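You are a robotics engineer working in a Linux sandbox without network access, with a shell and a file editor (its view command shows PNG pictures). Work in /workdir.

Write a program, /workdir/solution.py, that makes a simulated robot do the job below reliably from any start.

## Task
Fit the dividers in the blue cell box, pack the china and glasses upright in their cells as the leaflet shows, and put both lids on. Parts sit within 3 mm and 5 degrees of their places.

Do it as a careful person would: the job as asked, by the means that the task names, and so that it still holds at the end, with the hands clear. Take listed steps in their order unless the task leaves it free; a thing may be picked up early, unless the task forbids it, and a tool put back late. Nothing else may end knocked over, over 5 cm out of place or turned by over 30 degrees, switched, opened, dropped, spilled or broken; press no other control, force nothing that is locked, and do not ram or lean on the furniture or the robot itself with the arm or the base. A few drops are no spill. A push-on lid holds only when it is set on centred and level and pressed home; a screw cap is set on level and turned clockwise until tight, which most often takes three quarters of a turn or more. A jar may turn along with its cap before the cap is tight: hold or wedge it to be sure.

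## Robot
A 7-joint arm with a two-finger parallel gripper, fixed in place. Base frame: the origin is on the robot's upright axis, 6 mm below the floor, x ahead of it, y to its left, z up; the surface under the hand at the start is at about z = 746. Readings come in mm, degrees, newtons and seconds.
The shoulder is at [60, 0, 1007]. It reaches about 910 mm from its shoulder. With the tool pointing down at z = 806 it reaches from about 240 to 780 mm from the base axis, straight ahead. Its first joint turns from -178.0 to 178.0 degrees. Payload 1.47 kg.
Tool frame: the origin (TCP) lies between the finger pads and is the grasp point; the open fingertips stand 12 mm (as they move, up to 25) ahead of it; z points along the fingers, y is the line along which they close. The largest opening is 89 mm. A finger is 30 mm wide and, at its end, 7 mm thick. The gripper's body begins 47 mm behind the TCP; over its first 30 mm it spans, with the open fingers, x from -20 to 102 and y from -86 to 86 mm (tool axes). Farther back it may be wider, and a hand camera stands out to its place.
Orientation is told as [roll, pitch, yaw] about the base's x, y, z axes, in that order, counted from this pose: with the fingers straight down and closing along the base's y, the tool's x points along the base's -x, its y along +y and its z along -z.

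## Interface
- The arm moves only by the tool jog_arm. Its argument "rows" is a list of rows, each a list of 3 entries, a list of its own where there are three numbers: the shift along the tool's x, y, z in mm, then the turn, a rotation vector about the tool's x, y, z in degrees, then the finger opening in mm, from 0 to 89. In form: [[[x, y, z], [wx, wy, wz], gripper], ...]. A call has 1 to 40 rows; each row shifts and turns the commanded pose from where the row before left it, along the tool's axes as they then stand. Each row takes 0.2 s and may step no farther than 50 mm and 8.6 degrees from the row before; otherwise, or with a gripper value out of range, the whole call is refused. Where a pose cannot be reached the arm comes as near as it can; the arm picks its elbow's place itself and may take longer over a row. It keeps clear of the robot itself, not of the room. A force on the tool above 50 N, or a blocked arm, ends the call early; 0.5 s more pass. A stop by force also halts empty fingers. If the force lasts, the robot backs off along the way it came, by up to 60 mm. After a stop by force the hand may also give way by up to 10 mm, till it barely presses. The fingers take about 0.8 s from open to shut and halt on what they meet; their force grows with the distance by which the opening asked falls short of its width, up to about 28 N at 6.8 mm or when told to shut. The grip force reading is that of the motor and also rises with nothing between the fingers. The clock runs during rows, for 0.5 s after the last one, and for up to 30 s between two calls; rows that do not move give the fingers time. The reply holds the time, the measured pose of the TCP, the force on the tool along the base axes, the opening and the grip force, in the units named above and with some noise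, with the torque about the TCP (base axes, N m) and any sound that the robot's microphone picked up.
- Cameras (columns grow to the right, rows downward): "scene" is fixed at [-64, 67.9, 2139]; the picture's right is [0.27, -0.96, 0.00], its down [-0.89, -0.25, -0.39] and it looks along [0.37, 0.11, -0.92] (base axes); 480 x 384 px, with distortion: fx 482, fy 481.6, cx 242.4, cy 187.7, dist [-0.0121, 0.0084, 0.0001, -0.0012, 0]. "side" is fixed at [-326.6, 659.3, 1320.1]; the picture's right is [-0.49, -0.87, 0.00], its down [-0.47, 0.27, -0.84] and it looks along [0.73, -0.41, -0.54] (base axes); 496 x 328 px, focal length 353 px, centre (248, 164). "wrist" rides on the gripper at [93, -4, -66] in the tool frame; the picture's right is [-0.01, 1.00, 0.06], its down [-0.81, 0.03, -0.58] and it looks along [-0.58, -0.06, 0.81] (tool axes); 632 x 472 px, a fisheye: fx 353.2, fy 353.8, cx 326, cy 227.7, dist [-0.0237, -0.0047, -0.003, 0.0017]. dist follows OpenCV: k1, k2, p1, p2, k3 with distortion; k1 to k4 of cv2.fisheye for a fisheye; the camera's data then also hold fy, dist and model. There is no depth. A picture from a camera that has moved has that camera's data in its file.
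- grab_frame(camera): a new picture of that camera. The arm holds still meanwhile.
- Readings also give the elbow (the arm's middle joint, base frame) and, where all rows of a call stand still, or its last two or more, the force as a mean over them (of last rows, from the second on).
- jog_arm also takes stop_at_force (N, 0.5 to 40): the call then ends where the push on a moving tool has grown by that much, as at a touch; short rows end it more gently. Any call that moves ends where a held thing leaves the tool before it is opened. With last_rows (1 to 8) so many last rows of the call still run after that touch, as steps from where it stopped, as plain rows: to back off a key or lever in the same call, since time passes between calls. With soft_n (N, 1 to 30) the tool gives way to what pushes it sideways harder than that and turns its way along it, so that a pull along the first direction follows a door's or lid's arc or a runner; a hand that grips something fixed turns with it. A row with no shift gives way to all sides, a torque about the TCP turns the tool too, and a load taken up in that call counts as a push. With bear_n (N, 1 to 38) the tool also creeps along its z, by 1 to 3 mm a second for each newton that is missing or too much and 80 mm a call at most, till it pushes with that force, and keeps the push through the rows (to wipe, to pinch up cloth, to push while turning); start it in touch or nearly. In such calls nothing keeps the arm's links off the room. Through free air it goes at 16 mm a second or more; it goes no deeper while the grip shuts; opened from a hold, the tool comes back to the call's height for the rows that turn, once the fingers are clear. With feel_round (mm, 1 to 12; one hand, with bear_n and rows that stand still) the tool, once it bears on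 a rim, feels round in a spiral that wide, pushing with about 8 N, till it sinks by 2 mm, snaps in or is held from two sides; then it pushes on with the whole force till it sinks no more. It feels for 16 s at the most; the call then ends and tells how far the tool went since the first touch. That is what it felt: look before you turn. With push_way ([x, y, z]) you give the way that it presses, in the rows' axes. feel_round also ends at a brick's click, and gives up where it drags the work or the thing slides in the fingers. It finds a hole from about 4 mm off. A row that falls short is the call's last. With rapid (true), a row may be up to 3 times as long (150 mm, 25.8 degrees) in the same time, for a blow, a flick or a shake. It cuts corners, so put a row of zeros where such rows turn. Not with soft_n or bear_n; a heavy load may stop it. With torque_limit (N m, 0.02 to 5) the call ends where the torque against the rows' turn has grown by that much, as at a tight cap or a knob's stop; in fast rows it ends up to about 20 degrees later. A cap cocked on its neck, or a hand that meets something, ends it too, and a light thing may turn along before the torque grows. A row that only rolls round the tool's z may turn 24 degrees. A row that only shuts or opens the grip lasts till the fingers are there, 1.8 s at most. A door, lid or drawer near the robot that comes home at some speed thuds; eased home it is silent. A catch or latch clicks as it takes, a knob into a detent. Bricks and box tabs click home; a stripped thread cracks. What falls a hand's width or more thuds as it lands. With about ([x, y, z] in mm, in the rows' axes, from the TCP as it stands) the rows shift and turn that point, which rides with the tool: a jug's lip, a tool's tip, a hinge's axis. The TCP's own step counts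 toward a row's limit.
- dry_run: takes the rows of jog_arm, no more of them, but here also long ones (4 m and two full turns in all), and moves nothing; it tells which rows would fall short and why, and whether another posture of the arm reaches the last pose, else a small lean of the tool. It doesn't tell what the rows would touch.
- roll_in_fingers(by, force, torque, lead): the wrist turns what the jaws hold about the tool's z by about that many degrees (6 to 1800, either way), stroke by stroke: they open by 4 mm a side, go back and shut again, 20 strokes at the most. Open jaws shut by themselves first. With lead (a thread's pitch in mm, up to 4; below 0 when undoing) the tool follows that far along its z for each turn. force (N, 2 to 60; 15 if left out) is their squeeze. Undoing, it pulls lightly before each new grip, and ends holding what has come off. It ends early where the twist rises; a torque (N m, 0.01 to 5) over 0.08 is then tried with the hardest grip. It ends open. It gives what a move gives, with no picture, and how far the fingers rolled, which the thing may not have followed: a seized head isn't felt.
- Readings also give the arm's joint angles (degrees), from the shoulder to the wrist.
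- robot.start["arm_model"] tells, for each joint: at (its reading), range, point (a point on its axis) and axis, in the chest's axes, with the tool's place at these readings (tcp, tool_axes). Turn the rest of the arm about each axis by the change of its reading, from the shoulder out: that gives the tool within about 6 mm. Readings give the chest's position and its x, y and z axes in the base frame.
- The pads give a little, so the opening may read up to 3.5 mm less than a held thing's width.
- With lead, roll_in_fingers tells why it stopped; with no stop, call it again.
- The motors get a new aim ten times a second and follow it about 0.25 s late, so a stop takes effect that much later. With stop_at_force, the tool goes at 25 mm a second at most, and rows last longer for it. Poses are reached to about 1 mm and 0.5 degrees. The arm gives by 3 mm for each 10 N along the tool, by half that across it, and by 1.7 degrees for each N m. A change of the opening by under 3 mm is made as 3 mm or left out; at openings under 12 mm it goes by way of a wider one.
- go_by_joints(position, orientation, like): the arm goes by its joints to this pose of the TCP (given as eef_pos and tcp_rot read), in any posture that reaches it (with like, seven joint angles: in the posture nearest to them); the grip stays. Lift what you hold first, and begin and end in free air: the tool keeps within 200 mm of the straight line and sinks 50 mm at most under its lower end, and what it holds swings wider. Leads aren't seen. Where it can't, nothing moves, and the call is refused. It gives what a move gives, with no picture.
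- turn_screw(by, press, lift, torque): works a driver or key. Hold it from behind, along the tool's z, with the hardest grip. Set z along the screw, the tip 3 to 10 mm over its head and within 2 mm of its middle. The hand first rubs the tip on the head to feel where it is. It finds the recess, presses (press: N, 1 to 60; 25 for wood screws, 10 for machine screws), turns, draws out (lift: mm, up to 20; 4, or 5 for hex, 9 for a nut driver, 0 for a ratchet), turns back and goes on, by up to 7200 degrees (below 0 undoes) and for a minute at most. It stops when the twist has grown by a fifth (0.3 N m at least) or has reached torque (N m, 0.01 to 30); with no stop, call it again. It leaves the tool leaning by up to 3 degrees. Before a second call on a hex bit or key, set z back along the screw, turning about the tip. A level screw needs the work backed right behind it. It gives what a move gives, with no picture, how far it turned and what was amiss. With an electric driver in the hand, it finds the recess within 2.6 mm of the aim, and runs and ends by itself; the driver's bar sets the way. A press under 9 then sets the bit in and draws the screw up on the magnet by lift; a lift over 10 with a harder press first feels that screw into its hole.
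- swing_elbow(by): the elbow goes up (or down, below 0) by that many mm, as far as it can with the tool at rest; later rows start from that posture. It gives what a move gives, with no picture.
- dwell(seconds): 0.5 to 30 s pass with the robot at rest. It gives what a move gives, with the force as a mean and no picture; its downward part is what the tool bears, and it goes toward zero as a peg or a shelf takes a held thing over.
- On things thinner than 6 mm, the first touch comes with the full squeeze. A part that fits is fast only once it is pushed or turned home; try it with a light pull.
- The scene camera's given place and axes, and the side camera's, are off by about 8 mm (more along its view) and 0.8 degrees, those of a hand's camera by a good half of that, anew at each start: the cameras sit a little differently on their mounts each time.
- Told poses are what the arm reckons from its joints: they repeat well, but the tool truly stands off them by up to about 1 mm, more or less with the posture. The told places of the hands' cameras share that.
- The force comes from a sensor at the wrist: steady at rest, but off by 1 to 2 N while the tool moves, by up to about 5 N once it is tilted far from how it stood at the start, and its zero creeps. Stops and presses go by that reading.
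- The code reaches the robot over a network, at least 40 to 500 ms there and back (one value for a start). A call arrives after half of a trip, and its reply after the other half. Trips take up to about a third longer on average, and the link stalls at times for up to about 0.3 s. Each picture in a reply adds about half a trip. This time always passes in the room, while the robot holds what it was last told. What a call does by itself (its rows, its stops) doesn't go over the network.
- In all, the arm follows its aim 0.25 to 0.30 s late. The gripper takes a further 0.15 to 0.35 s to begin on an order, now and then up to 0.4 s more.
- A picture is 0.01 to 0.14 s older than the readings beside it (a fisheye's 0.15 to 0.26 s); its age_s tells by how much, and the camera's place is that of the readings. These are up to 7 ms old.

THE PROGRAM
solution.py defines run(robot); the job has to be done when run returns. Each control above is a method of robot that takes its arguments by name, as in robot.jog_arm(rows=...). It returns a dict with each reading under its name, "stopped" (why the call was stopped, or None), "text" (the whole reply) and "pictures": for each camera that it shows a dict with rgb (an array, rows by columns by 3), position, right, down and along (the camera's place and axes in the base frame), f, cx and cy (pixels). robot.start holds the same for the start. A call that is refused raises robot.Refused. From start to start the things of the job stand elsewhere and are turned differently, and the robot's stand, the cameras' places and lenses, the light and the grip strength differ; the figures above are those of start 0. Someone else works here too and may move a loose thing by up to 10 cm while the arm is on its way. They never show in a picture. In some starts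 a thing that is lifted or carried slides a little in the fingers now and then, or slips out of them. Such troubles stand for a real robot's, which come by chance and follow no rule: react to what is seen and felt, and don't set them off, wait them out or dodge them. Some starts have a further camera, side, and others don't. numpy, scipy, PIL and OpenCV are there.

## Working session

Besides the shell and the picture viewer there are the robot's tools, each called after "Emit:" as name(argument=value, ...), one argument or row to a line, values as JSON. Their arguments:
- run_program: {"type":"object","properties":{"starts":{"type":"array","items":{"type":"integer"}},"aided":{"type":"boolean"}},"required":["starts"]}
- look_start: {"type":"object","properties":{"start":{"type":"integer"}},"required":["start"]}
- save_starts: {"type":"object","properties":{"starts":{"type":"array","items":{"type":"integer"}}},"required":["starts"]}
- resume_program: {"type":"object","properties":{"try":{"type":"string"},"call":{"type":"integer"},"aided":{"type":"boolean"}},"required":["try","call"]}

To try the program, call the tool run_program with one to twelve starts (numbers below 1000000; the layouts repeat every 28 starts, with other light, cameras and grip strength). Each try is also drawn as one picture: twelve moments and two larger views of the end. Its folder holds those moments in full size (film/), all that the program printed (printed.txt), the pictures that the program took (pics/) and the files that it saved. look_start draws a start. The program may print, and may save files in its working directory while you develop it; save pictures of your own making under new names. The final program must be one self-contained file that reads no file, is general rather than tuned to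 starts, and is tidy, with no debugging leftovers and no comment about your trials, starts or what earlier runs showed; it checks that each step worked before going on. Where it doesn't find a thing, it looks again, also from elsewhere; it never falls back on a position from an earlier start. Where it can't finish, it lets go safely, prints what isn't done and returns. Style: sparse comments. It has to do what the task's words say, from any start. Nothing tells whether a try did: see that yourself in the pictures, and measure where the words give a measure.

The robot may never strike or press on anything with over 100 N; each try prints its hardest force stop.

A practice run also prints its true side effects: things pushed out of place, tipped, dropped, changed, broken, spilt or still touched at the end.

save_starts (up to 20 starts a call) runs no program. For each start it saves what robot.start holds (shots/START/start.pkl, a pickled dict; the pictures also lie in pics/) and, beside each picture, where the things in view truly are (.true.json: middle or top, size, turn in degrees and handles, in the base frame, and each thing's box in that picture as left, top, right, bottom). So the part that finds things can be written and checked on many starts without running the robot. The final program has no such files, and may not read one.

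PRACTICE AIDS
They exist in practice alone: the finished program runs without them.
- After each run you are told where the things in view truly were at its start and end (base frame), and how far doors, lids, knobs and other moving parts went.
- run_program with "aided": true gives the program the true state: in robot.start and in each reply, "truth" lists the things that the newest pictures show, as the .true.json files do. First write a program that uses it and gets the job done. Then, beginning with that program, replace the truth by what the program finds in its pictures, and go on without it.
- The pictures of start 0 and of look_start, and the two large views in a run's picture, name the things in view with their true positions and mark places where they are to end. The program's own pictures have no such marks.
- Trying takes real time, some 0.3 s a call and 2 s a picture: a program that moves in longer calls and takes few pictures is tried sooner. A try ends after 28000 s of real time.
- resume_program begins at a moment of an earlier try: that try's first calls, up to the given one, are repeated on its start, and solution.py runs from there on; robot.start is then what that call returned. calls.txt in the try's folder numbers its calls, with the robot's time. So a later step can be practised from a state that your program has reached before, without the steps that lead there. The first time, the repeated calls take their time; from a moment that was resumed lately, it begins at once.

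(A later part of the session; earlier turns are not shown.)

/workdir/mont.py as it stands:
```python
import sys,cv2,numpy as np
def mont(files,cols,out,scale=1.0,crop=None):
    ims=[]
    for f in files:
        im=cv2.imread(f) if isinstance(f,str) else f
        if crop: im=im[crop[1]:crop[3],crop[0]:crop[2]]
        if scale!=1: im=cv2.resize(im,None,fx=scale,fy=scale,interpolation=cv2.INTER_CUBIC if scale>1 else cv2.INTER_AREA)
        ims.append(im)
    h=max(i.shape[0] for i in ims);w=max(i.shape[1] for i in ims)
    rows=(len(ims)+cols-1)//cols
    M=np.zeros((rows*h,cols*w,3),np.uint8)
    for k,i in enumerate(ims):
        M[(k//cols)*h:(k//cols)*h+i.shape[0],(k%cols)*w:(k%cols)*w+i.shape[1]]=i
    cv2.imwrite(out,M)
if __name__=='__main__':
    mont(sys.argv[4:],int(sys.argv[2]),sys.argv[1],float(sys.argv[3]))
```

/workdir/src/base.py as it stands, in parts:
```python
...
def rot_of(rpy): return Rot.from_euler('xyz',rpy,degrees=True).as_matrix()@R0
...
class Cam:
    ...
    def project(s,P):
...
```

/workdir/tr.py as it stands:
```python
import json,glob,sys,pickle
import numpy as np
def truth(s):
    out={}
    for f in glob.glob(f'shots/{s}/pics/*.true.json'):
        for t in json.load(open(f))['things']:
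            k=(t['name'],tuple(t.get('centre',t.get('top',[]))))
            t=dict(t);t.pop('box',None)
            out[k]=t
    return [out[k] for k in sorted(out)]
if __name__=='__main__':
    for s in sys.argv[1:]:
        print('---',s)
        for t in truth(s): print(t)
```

View /workdir/v/m1.png

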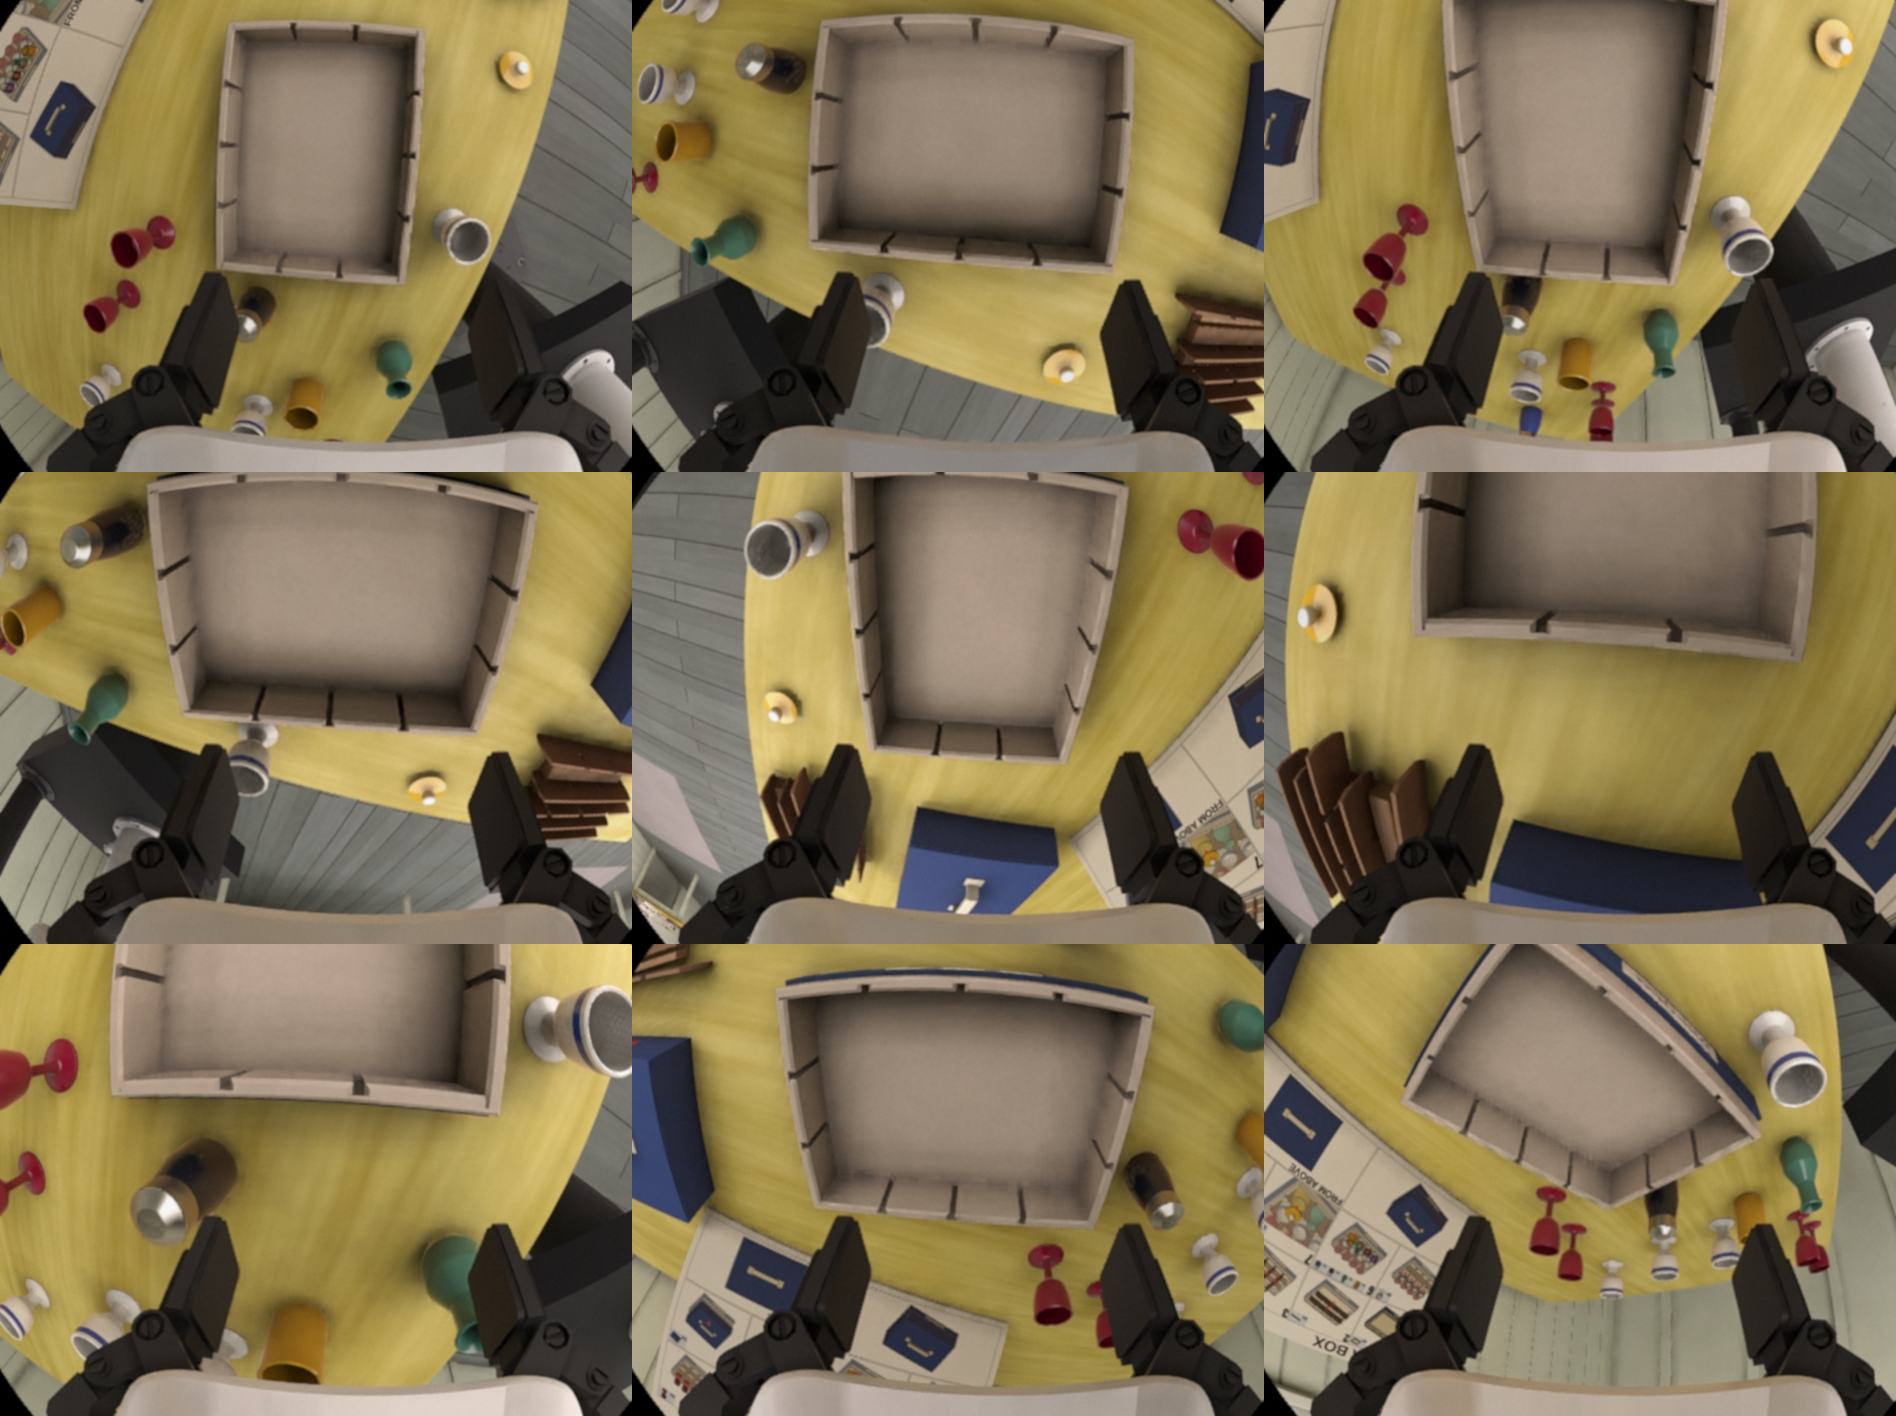

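View /workdir/v/m2.png

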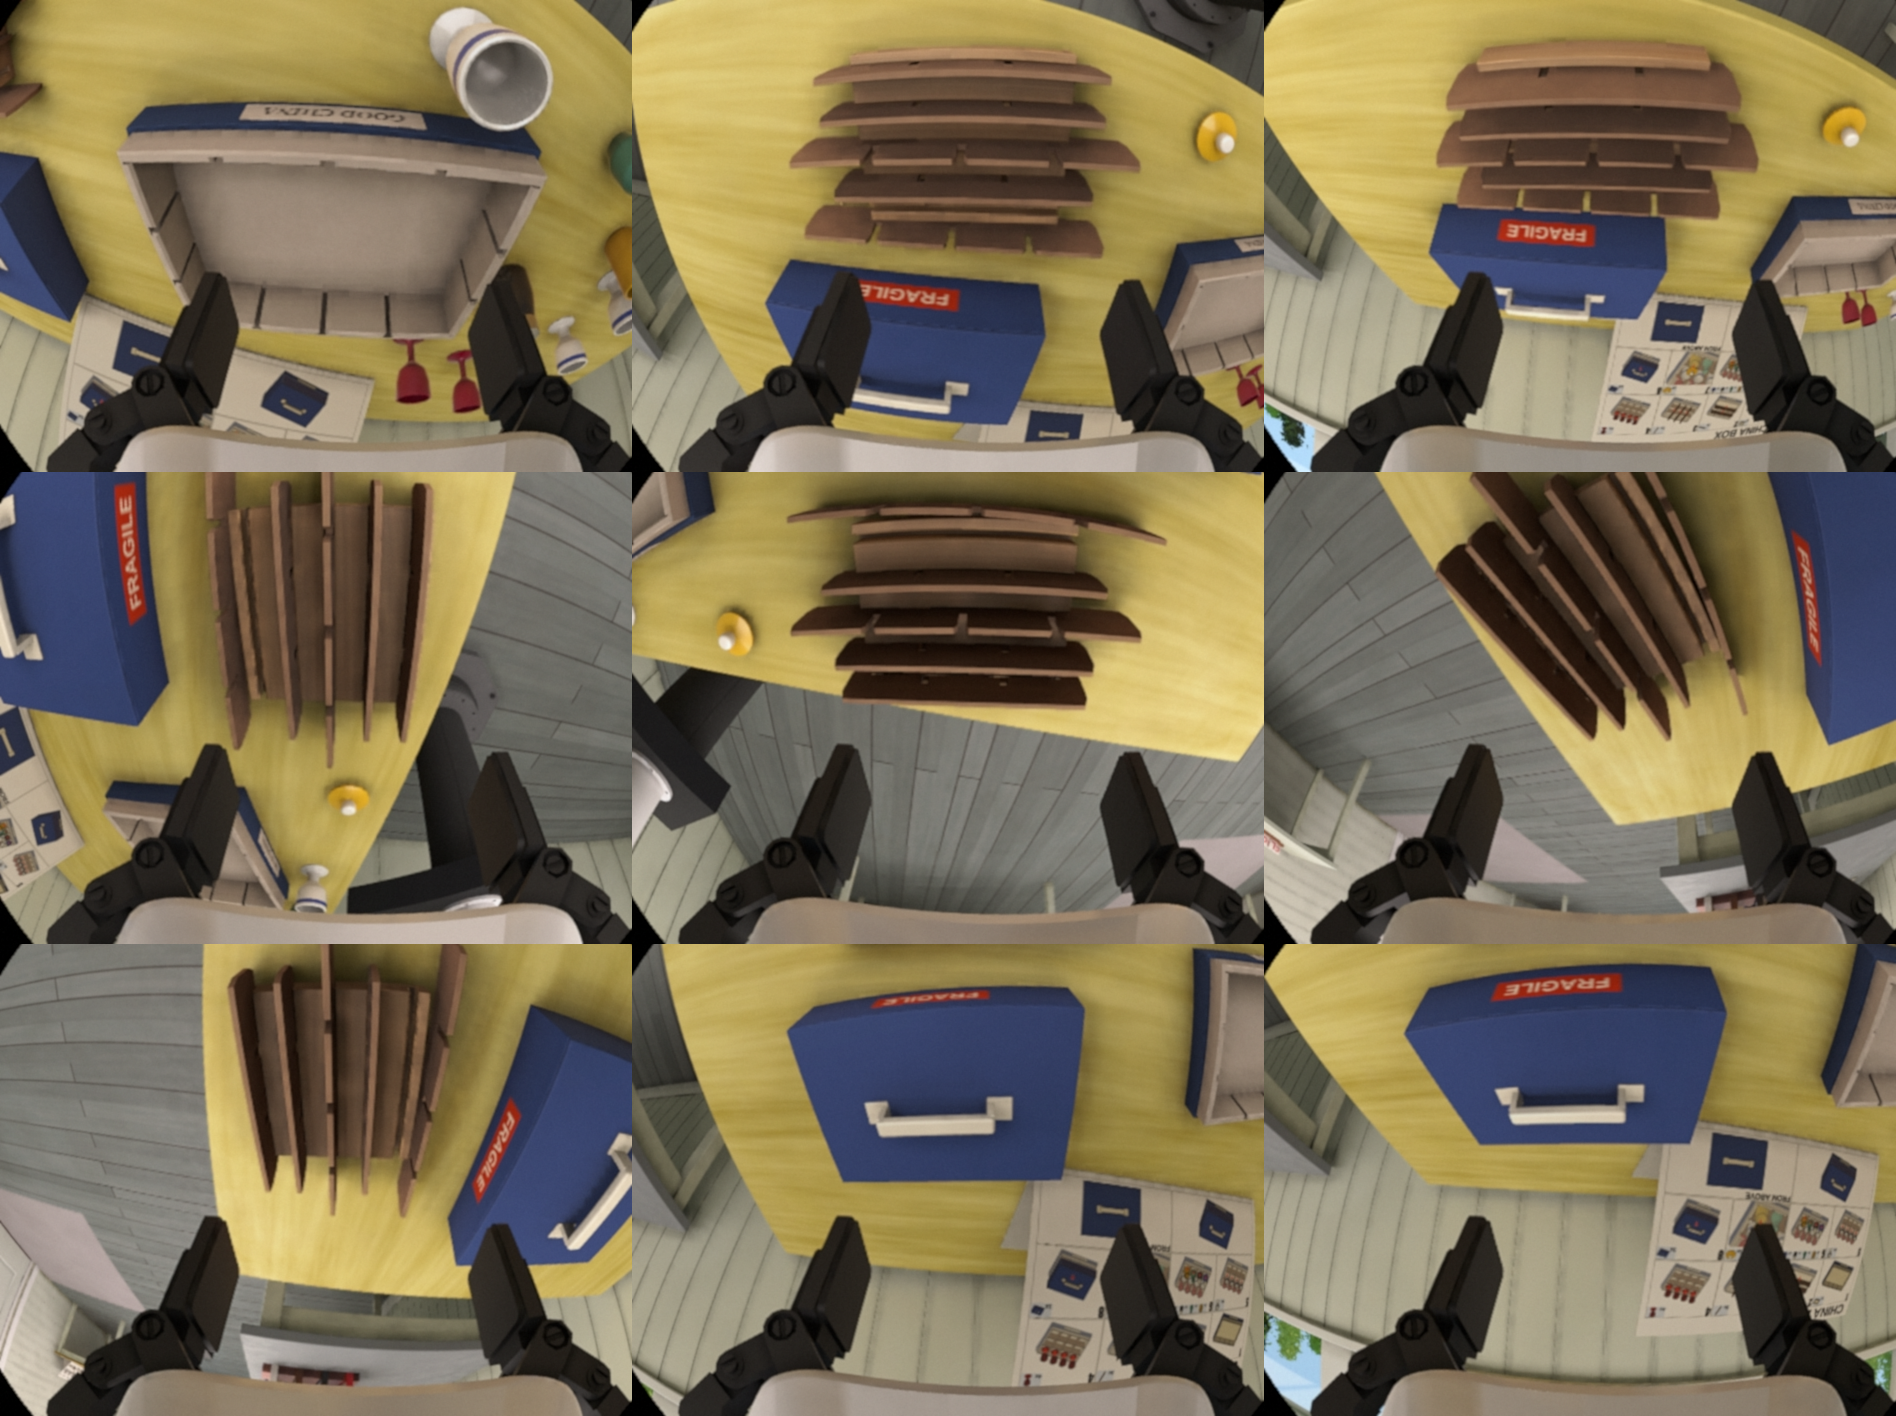

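View /workdir/v/m3.png

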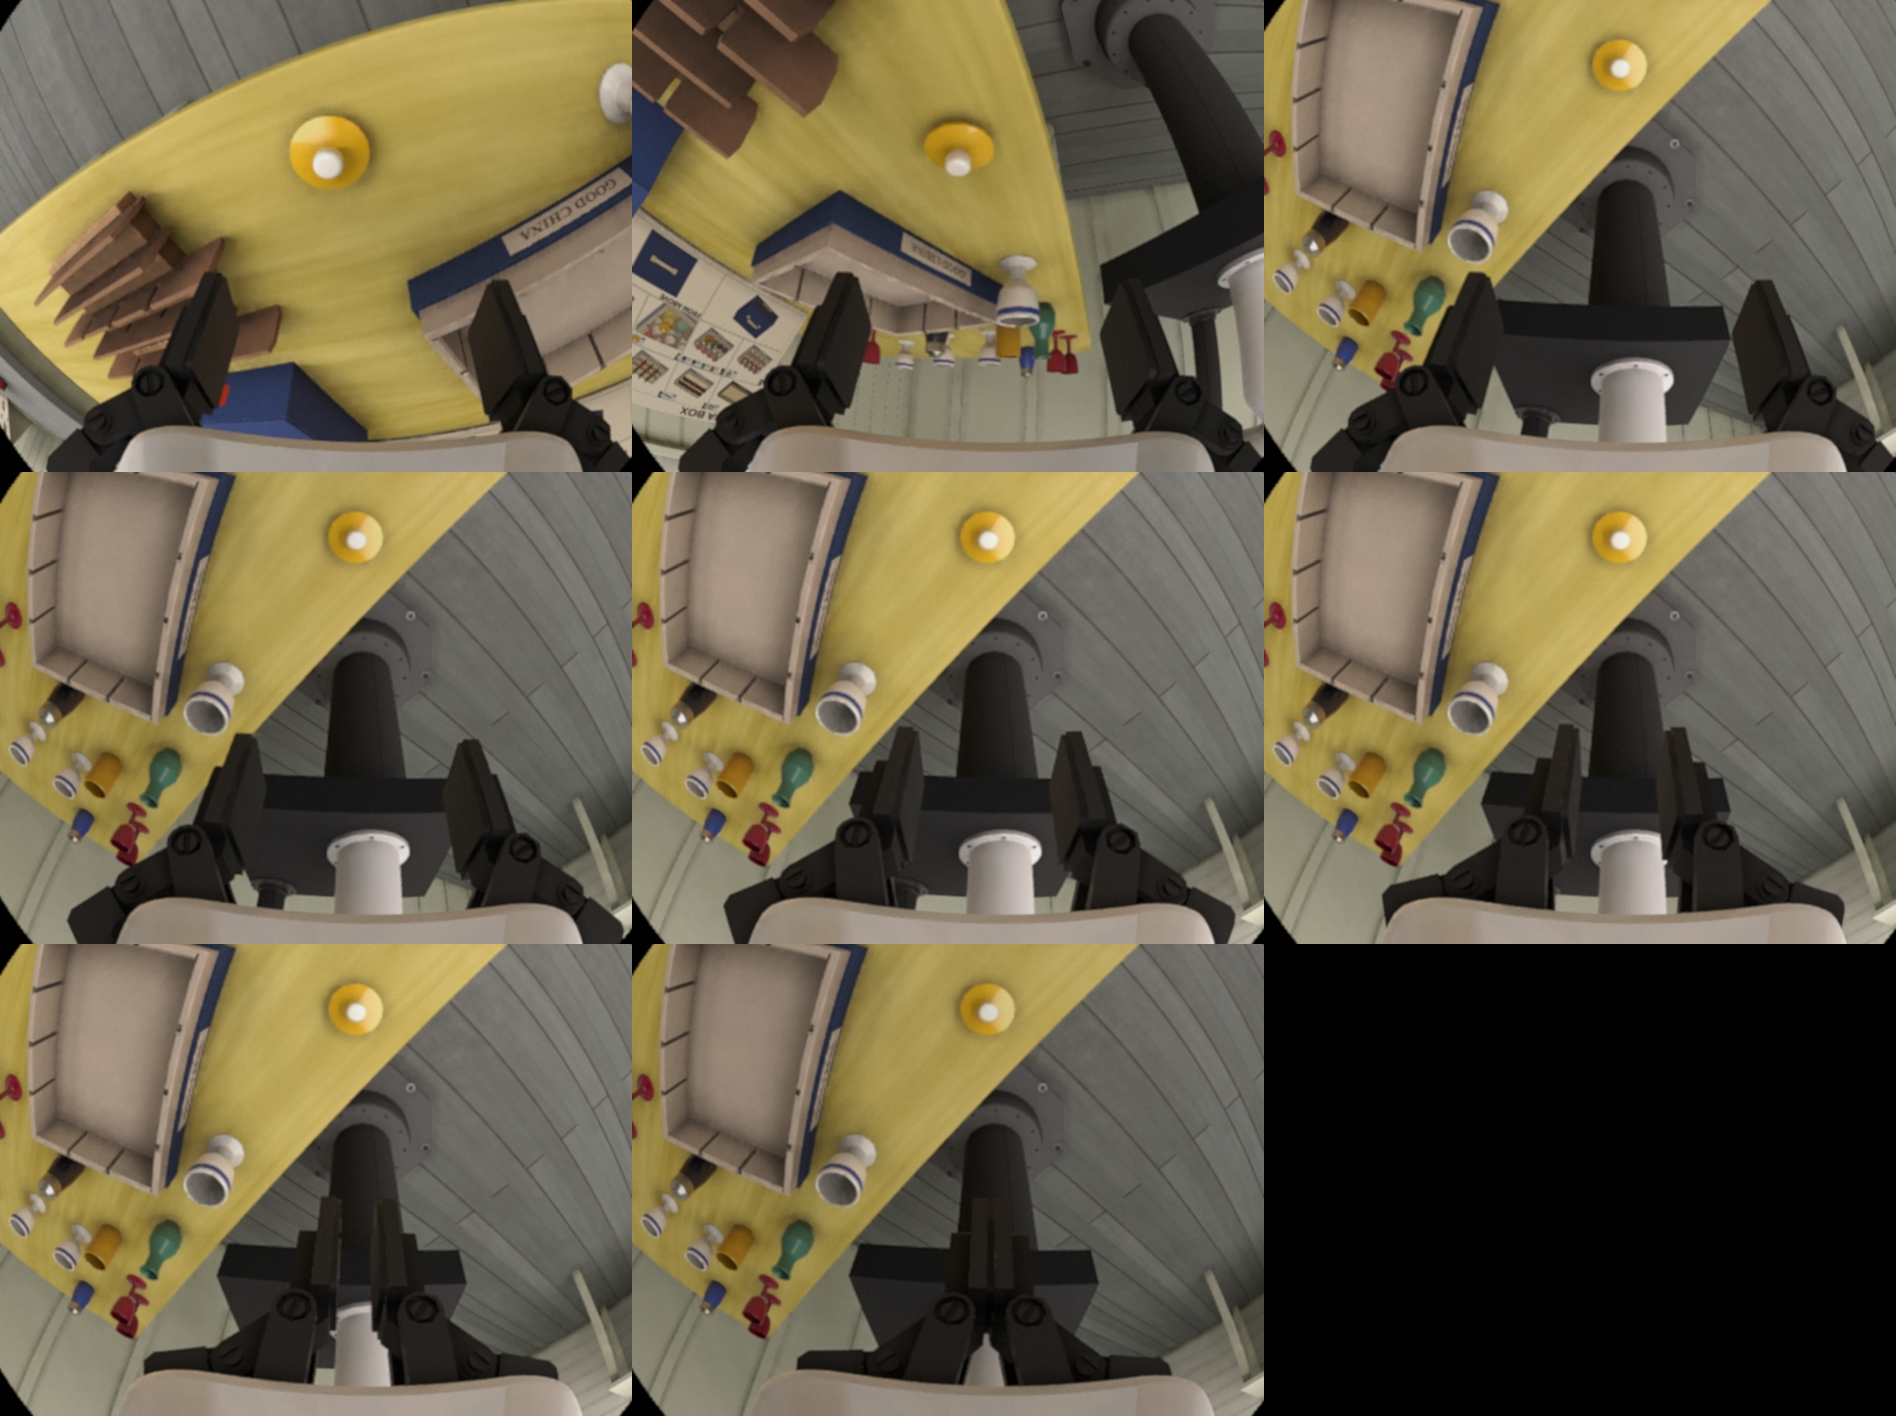

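```bash
cd /workdir; cat > ld.py <<'E'
import sys; sys.path.insert(0,'/workdir/src')
from base import *
from mont import mont
def ld(f): return pickle.load(open(f,'rb'))
def bgr(p): return np.ascontiguousarray(p['rgb'][...,::-1])
def up(a,k): return cv2.resize(a,None,fx=k,fy=k,interpolation=cv2.INTER_CUBIC)
E
python3 -c "
from ld import *
r='runs/005_start0/'
a=bgr(ld(r+'b6.pkl'));b=bgr(ld(r+'d1.pkl'));c=bgr(ld(r+'d0.pkl'));d=bgr(ld(r+'b9.pkl'));e=bgr(ld(r+'b5.pkl'));f=bgr(ld(r+'p1.pkl'))
mont([up(a[90:190,100:260],6),up(e[110:210,390:550],6),up(b[30:130,170:330],6),up(c[110:210,150:310],6),up(d[95:195,110:270],6),up(f[0:200,50:370],3)],2,'v/m1.png')
"
```

```text
(no output)
```

View /workdir/v/m1.png

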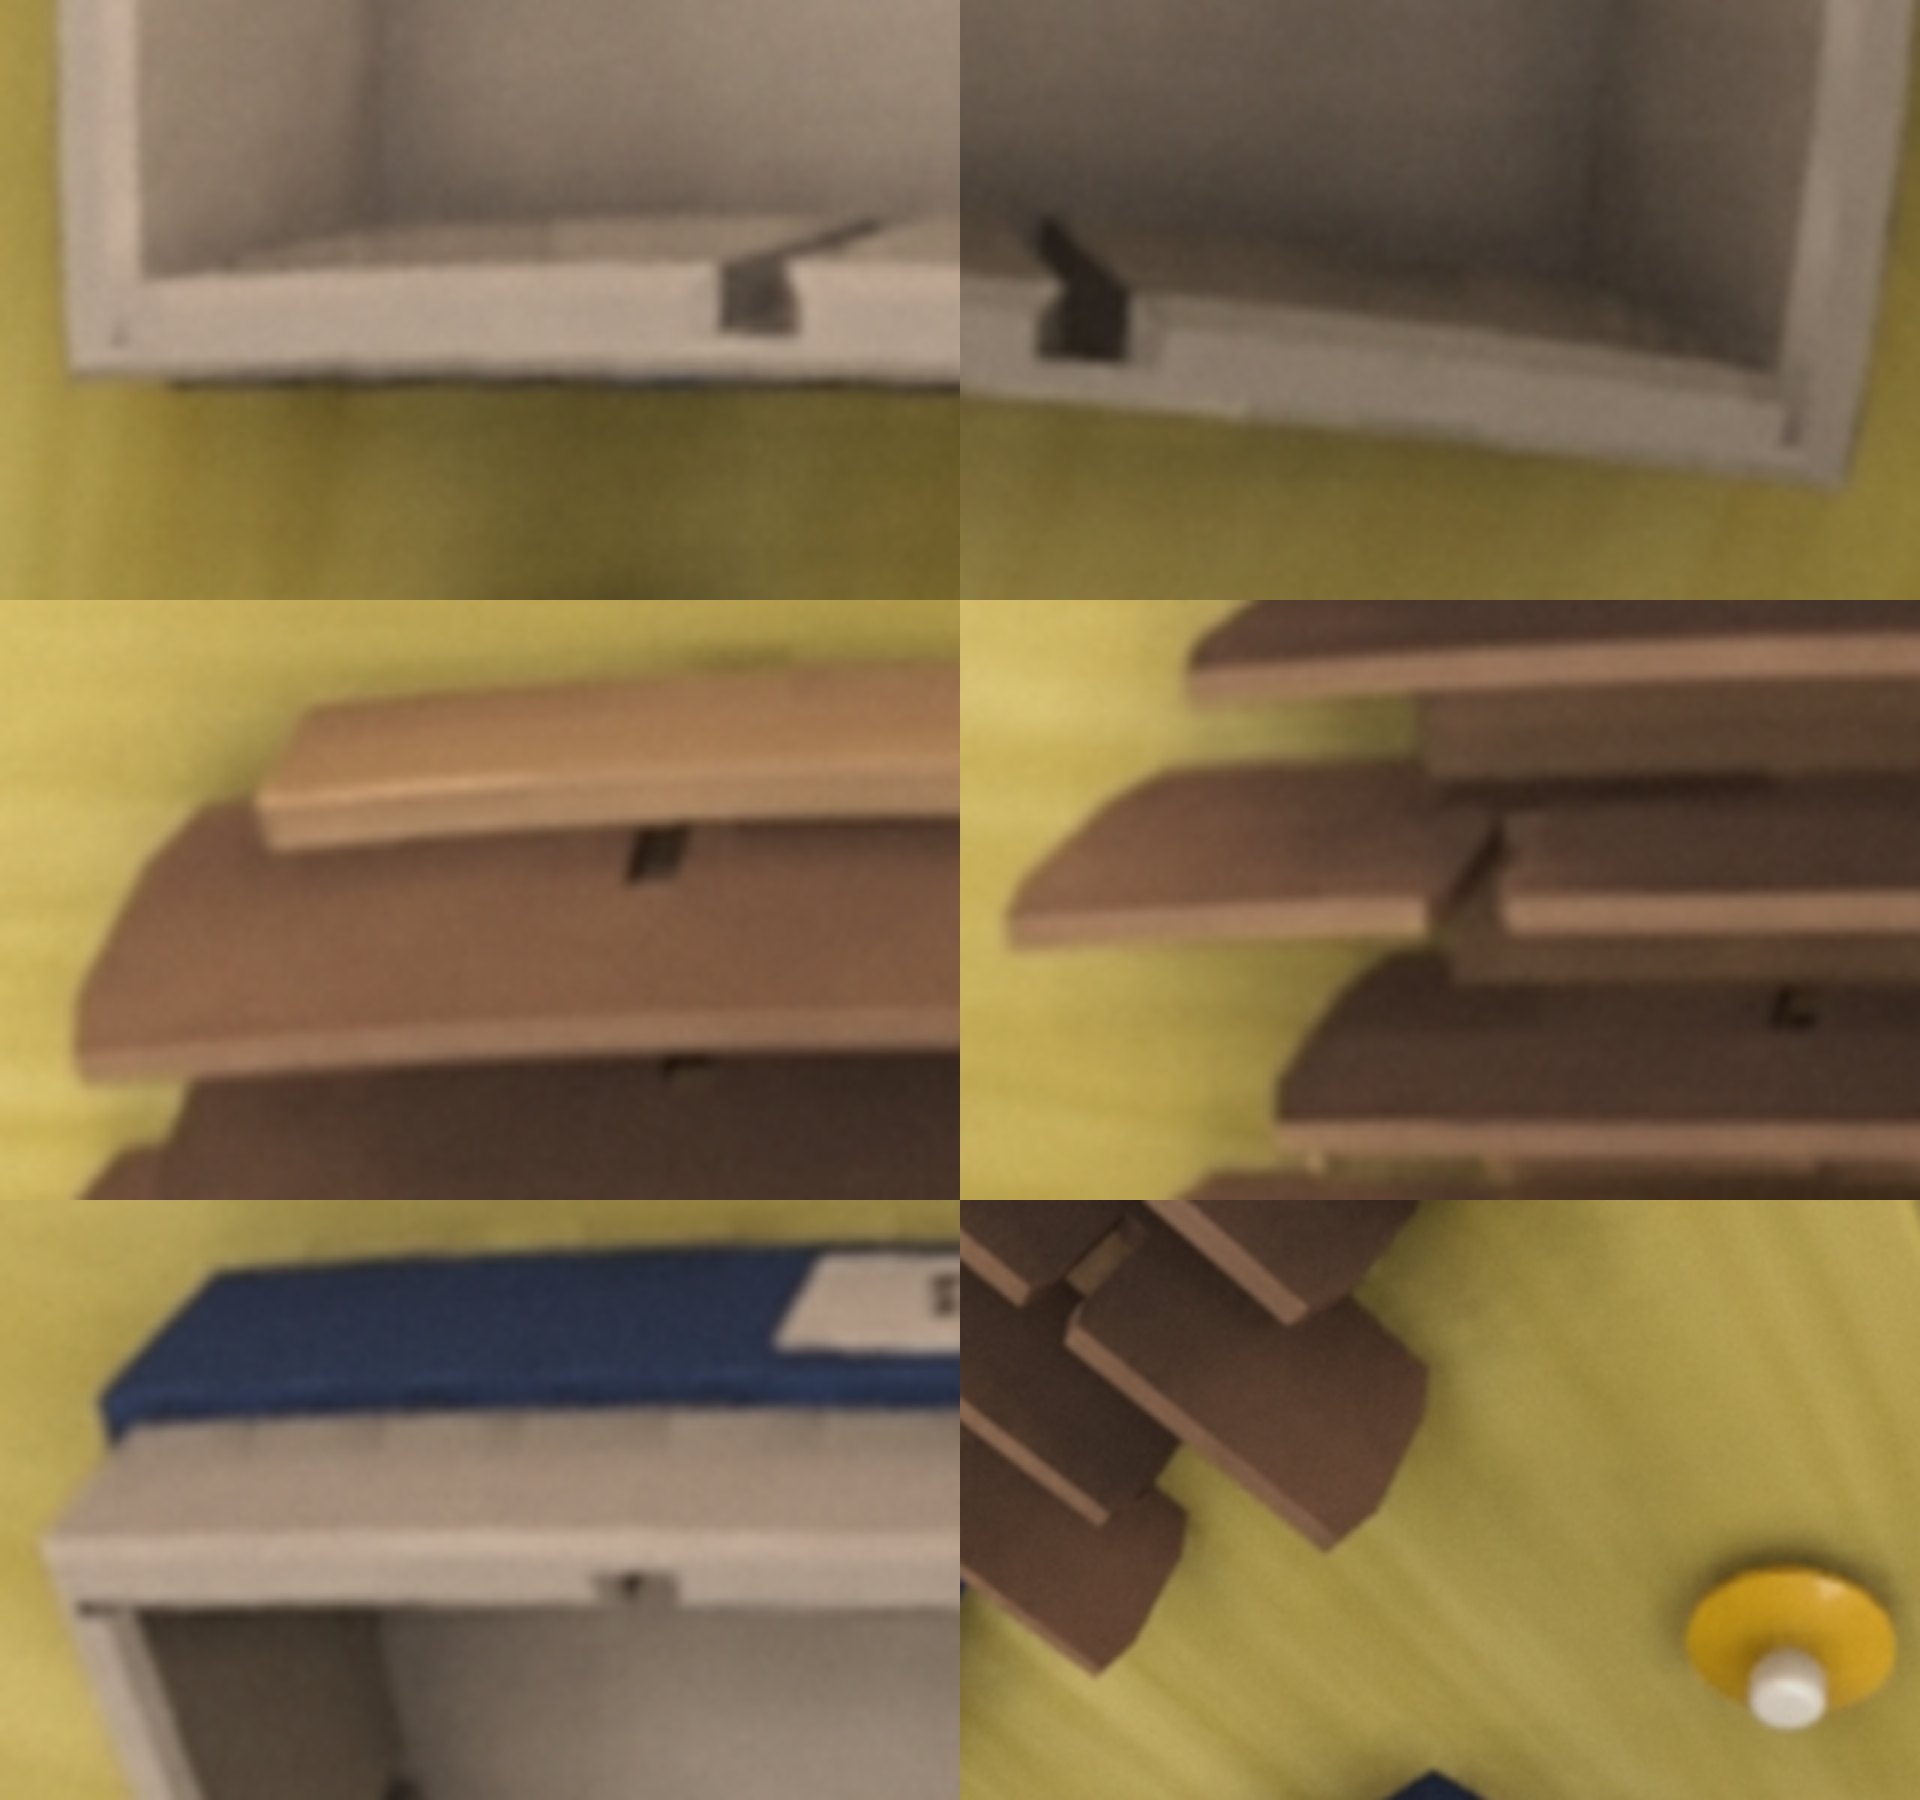

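```bash
cd /workdir; python3 -c "
from ld import *
from tr import truth
for s in range(40):
    d=ld(f'shots/{s}/start.pkl'); p=d['pictures']['wrist']; c=Cam(p); R=rot_of(d['tcp_rot'])
    sc=Cam(d['pictures']['scene'])
    az,r=np.meshgrid(np.radians(np.arange(-180,180,2.)),np.arange(400,900,20.))
    uv=sc.project(np.stack([60+r*np.cos(az),r*np.sin(az),740+0*r],-1)).astype(np.float32)
    im=cv2.GaussianBlur(sc.rgb,(0,0),1).astype(np.float32)+10
    w=np.log(im[...,0]/im[...,2]); w8=np.clip(w*128+64,0,255).astype(np.uint8)
    th,m=cv2.threshold(w8,0,1,cv2.THRESH_OTSU)
    m=cv2.remap(m,uv[...,0],uv[...,1],cv2.INTER_NEAREST)
    a=np.degrees(az[0])[m.sum(0)>=3]
    T=truth(s); ta=[np.degrees(np.arctan2(t['centre'][1],t['centre'][0]-60)) for t in T]
    print(s,(R.T@(c.pos-d['eef_pos'])).round(1),(R.T@c.R[2]).round(2),(R.T@c.R[0]).round(2),c.f,c.c,c.rgb.shape[:2],c.model,'|',a.min().round(),a.max().round(),int(min(ta)),int(max(ta)))
"; python3 mont.py v/m1.png 5 0.6 shots/{1..25}/pics/000_wrist.png
```

```text
0 [ 92.2  -3.6 -65.6] [-0.58 -0.06  0.81] [-0.01  1.    0.07] [353.2 353.8] [326.  227.7] (472, 632) fisheye | -22.0 100.0 -8 89
1 [ 85.2   0.3 -64. ] [-0.57 -0.04  0.82] [-0.1   0.99 -0.02] [344.4 345. ] [332.6 232.6] (472, 632) fisheye | -10.0 116.0 7 101
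2 [ 87.7  -3.7 -65.8] [-0.53  0.05  0.85] [ 0.08  1.   -0.01] [343.  343.6] [320.2 229.6] (472, 632) fisheye | -10.0 106.0 1 87
3 [ 85.6   3.2 -60.6] [-0.46 -0.04  0.89] [-0.11  0.99 -0.01] [341.3 341.8] [335.  245.1] (472, 632) fisheye | -26.0 96.0 -12 87
4 [ 94.2  -4.9 -64.6] [-0.48 -0.02  0.88] [-0.06  1.   -0.01] [325.3 325.8] [297. 225.] (472, 632) fisheye | -12.0 114.0 0 99
5 [ 90.9   2.  -60.8] [-0.52 -0.02  0.85] [0.07 1.   0.06] [344.  344.6] [324.4 243.5] (472, 632) fisheye | -10.0 112.0 9 103
6 [ 89.   -3.  -60.8] [-0.58 -0.01  0.81] [-0.05  1.   -0.03] [318.8 319.3] [333.3 231.5] (472, 632) fisheye | -34.0 84.0 -16 74
7 [ 95.    4.2 -66.2] [-0.54  0.06  0.84] [-0.01  1.   -0.08] [333.4 334. ] [309.3 249.4] (472, 632) fisheye | -34.0 94.0 -17 74
8 [ 84.5  -4.9 -59.9] [-0.56 -0.01  0.83] [0.   1.   0.02] [332.5 333.1] [311.3 241. ] (472, 632) fisheye | -10.0 106.0 3 92
9 [ 87.   -5.4 -62.3] [-0.48  0.03  0.88] [-0.04  1.   -0.06] [314.7 315.2] [312.7 236.5] (472, 632) fisheye | -54.0 66.0 -36 54
10 [ 92.8   6.  -62. ] [-0.59 -0.    0.81] [0.04 1.   0.03] [325.1 325.6] [312.  238.4] (472, 632) fisheye | -2.0 110.0 17 100
11 [ 91.7  -0.8 -60.9] [-0.49  0.05  0.87] [ 0.05  1.   -0.03] [335.5 336.1] [329. 235.] (472, 632) fisheye | -30.0 80.0 -17 68
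12 [ 86.8   5.4 -63.7] [-0.54  0.06  0.84] [ 0.04  1.   -0.05] [339.8 340.4] [315.6 247.4] (472, 632) fisheye | -6.0 106.0 12 89
13 [ 83.7  -0.2 -60.7] [-0.55 -0.02  0.84] [-0.07  1.   -0.02] [323.  323.5] [313.5 243.7] (472, 632) fisheye | -20.0 112.0 -1 92
14 [ 86.4  -0.2 -61.8] [-0.58  0.04  0.81] [ 0.06  1.   -0.01] [333.9 334.5] [316.  245.3] (472, 632) fisheye | -24.0 100.0 0 94
15 [ 87.6  -6.  -65.8] [-0.53 -0.01  0.85] [0.04 1.   0.04] [344.1 344.7] [329.2 232.9] (472, 632) fisheye | -24.0 98.0 -4 86
16 [ 90.5   5.4 -65.9] [-0.44 -0.03  0.9 ] [-0.06  1.    0.01] [331.8 332.3] [313.3 242.3] (472, 632) fisheye | -50.0 72.0 -39 56
17 [ 89.5   1.1 -65.2] [-0.57 -0.05  0.82] [-0.09  1.   -0.01] [337.4 337.9] [311.8 234. ] (472, 632) fisheye | -34.0 84.0 -22 69
18 [ 87.2  -0.4 -63.9] [-0.56  0.05  0.82] [-0.05  0.99 -0.09] [346.7 347.2] [297.  247.9] (472, 632) fisheye | -16.0 96.0 1 79
19 [ 89.5  -4.4 -61.2] [-0.57  0.05  0.82] [ 0.01  1.   -0.05] [323.9 324.4] [334.1 236.3] (472, 632) fisheye | -26.0 92.0 -12 79
20 [ 92.1  -4.3 -62.3] [-0.48  0.04  0.87] [0.08 1.   0.  ] [346.6 347.1] [315.4 233.7] (472, 632) fisheye | -22.0 96.0 -6 76
21 [ 87.5   0.2 -61.7] [-0.48 -0.05  0.87] [-0.03  1.    0.04] [312.3 312.8] [304.3 221.8] (472, 632) fisheye | -24.0 106.0 -10 81
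22 [ 90.3   2.  -64.2] [-0.51 -0.05  0.86] [-0.11  0.99 -0.01] [350.1 350.7] [313.4 250.2] (472, 632) fisheye | -22.0 102.0 -5 79
23 [ 92.4  -5.6 -62.3] [-0.45  0.    0.89] [-0.03  1.   -0.02] [350.6 351.1] [322.7 223.6] (472, 632) fisheye | -10.0 108.0 1 98
24 [ 84.2   0.6 -60.3] [-0.5   0.05  0.86] [-0.05  1.   -0.08] [334.6 335.1] [324.2 234.3] (472, 632) fisheye | -22.0 100.0 -7 89
25 [ 93.4  -0.1 -65.7] [-0.51  0.06  0.86] [ 0.05  1.   -0.03] [343.8 344.3] [303.6 234.7] (472, 632) fisheye | -14.0 102.0 12 93
26 [ 85.4   4.6 -64.1] [-0.46 -0.03  0.89] [-0.1   0.99 -0.02] [362.8 363.4] [326.  221.8] (472, 632) fisheye | -86.0 24.0 -76 10
27 [ 88.    2.4 -63.5] [-0.5  -0.02  0.87] [-0.03  1.   -0.  ] [348.3 348.9] [332.3 228.6] (472, 632) fisheye | -14.0 110.0 4 102
28 [ 92.2   3.5 -62.5] [-0.51  0.03  0.86] [0.07 1.   0.01] [315.1 315.6] [314.  229.8] (472, 632) fisheye | -20.0 108.0 -8 89
29 [ 85.6  -2.  -63.4] [-0.46  0.05  0.89] [-0.06  0.99 -0.08] [319.  319.5] [318.3 232.6] (472, 632) fisheye | -10.0 118.0 7 101
30 [ 84.4   5.  -60.2] [-0.54 -0.03  0.84] [-0.07  1.   -0.01] [333.1 333.6] [323.3 237.6] (472, 632) fisheye | -6.0 108.0 1 87
31 [ 90.5   3.8 -63.7] [-0.52 -0.01  0.85] [0.08 1.   0.06] [343.4 343.9] [330.3 239.9] (472, 632) fisheye | -24.0 98.0 -12 87
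32 [ 86.2  -4.9 -60.1] [-0.57 -0.03  0.82] [-0.02  1.    0.01] [348.4 348.9] [311.  245.8] (472, 632) fisheye | -12.0 116.0 0 99
33 [ 91.5  -0.8 -64.1] [-0.44 -0.04  0.9 ] [0.01 1.   0.05] [326.9 327.4] [329.4 237.6] (472, 632) fisheye | -14.0 114.0 9 103
34 [ 87.   -4.2 -65.5] [-0.44  0.05  0.9 ] [-0.04  1.   -0.08] [330.2 330.8] [316.7 221.8] (472, 632) fisheye | -32.0 84.0 -16 74
35 [ 85.1   2.5 -62.2] [-0.55 -0.05  0.83] [0.05 0.99 0.09] [349.2 349.8] [305.4 241.3] (472, 632) fisheye | -32.0 96.0 -17 74
36 [ 83.1   5.6 -59.3] [-0.56  0.01  0.83] [0.05 1.   0.02] [335.7 336.2] [315.  237.2] (472, 632) fisheye | -12.0 106.0 3 92
37 [ 92.7   4.1 -62.9] [-0.59  0.04  0.81] [-0.03  1.   -0.07] [358.6 359.1] [317.5 234.2] (472, 632) fisheye | -60.0 68.0 -36 54
38 [ 88.8  -1.  -58.6] [-0.45 -0.05  0.89] [0.05 1.   0.08] [330.9 331.4] [335.  235.1] (472, 632) fisheye | -4.0 110.0 17 100
39 [ 93.4  -2.5 -65.9] [-0.5   0.05  0.86] [-0.06  0.99 -0.1 ] [354.8 355.4] [317.2 250.2] (472, 632) fisheye | -32.0 92.0 -17 68
```

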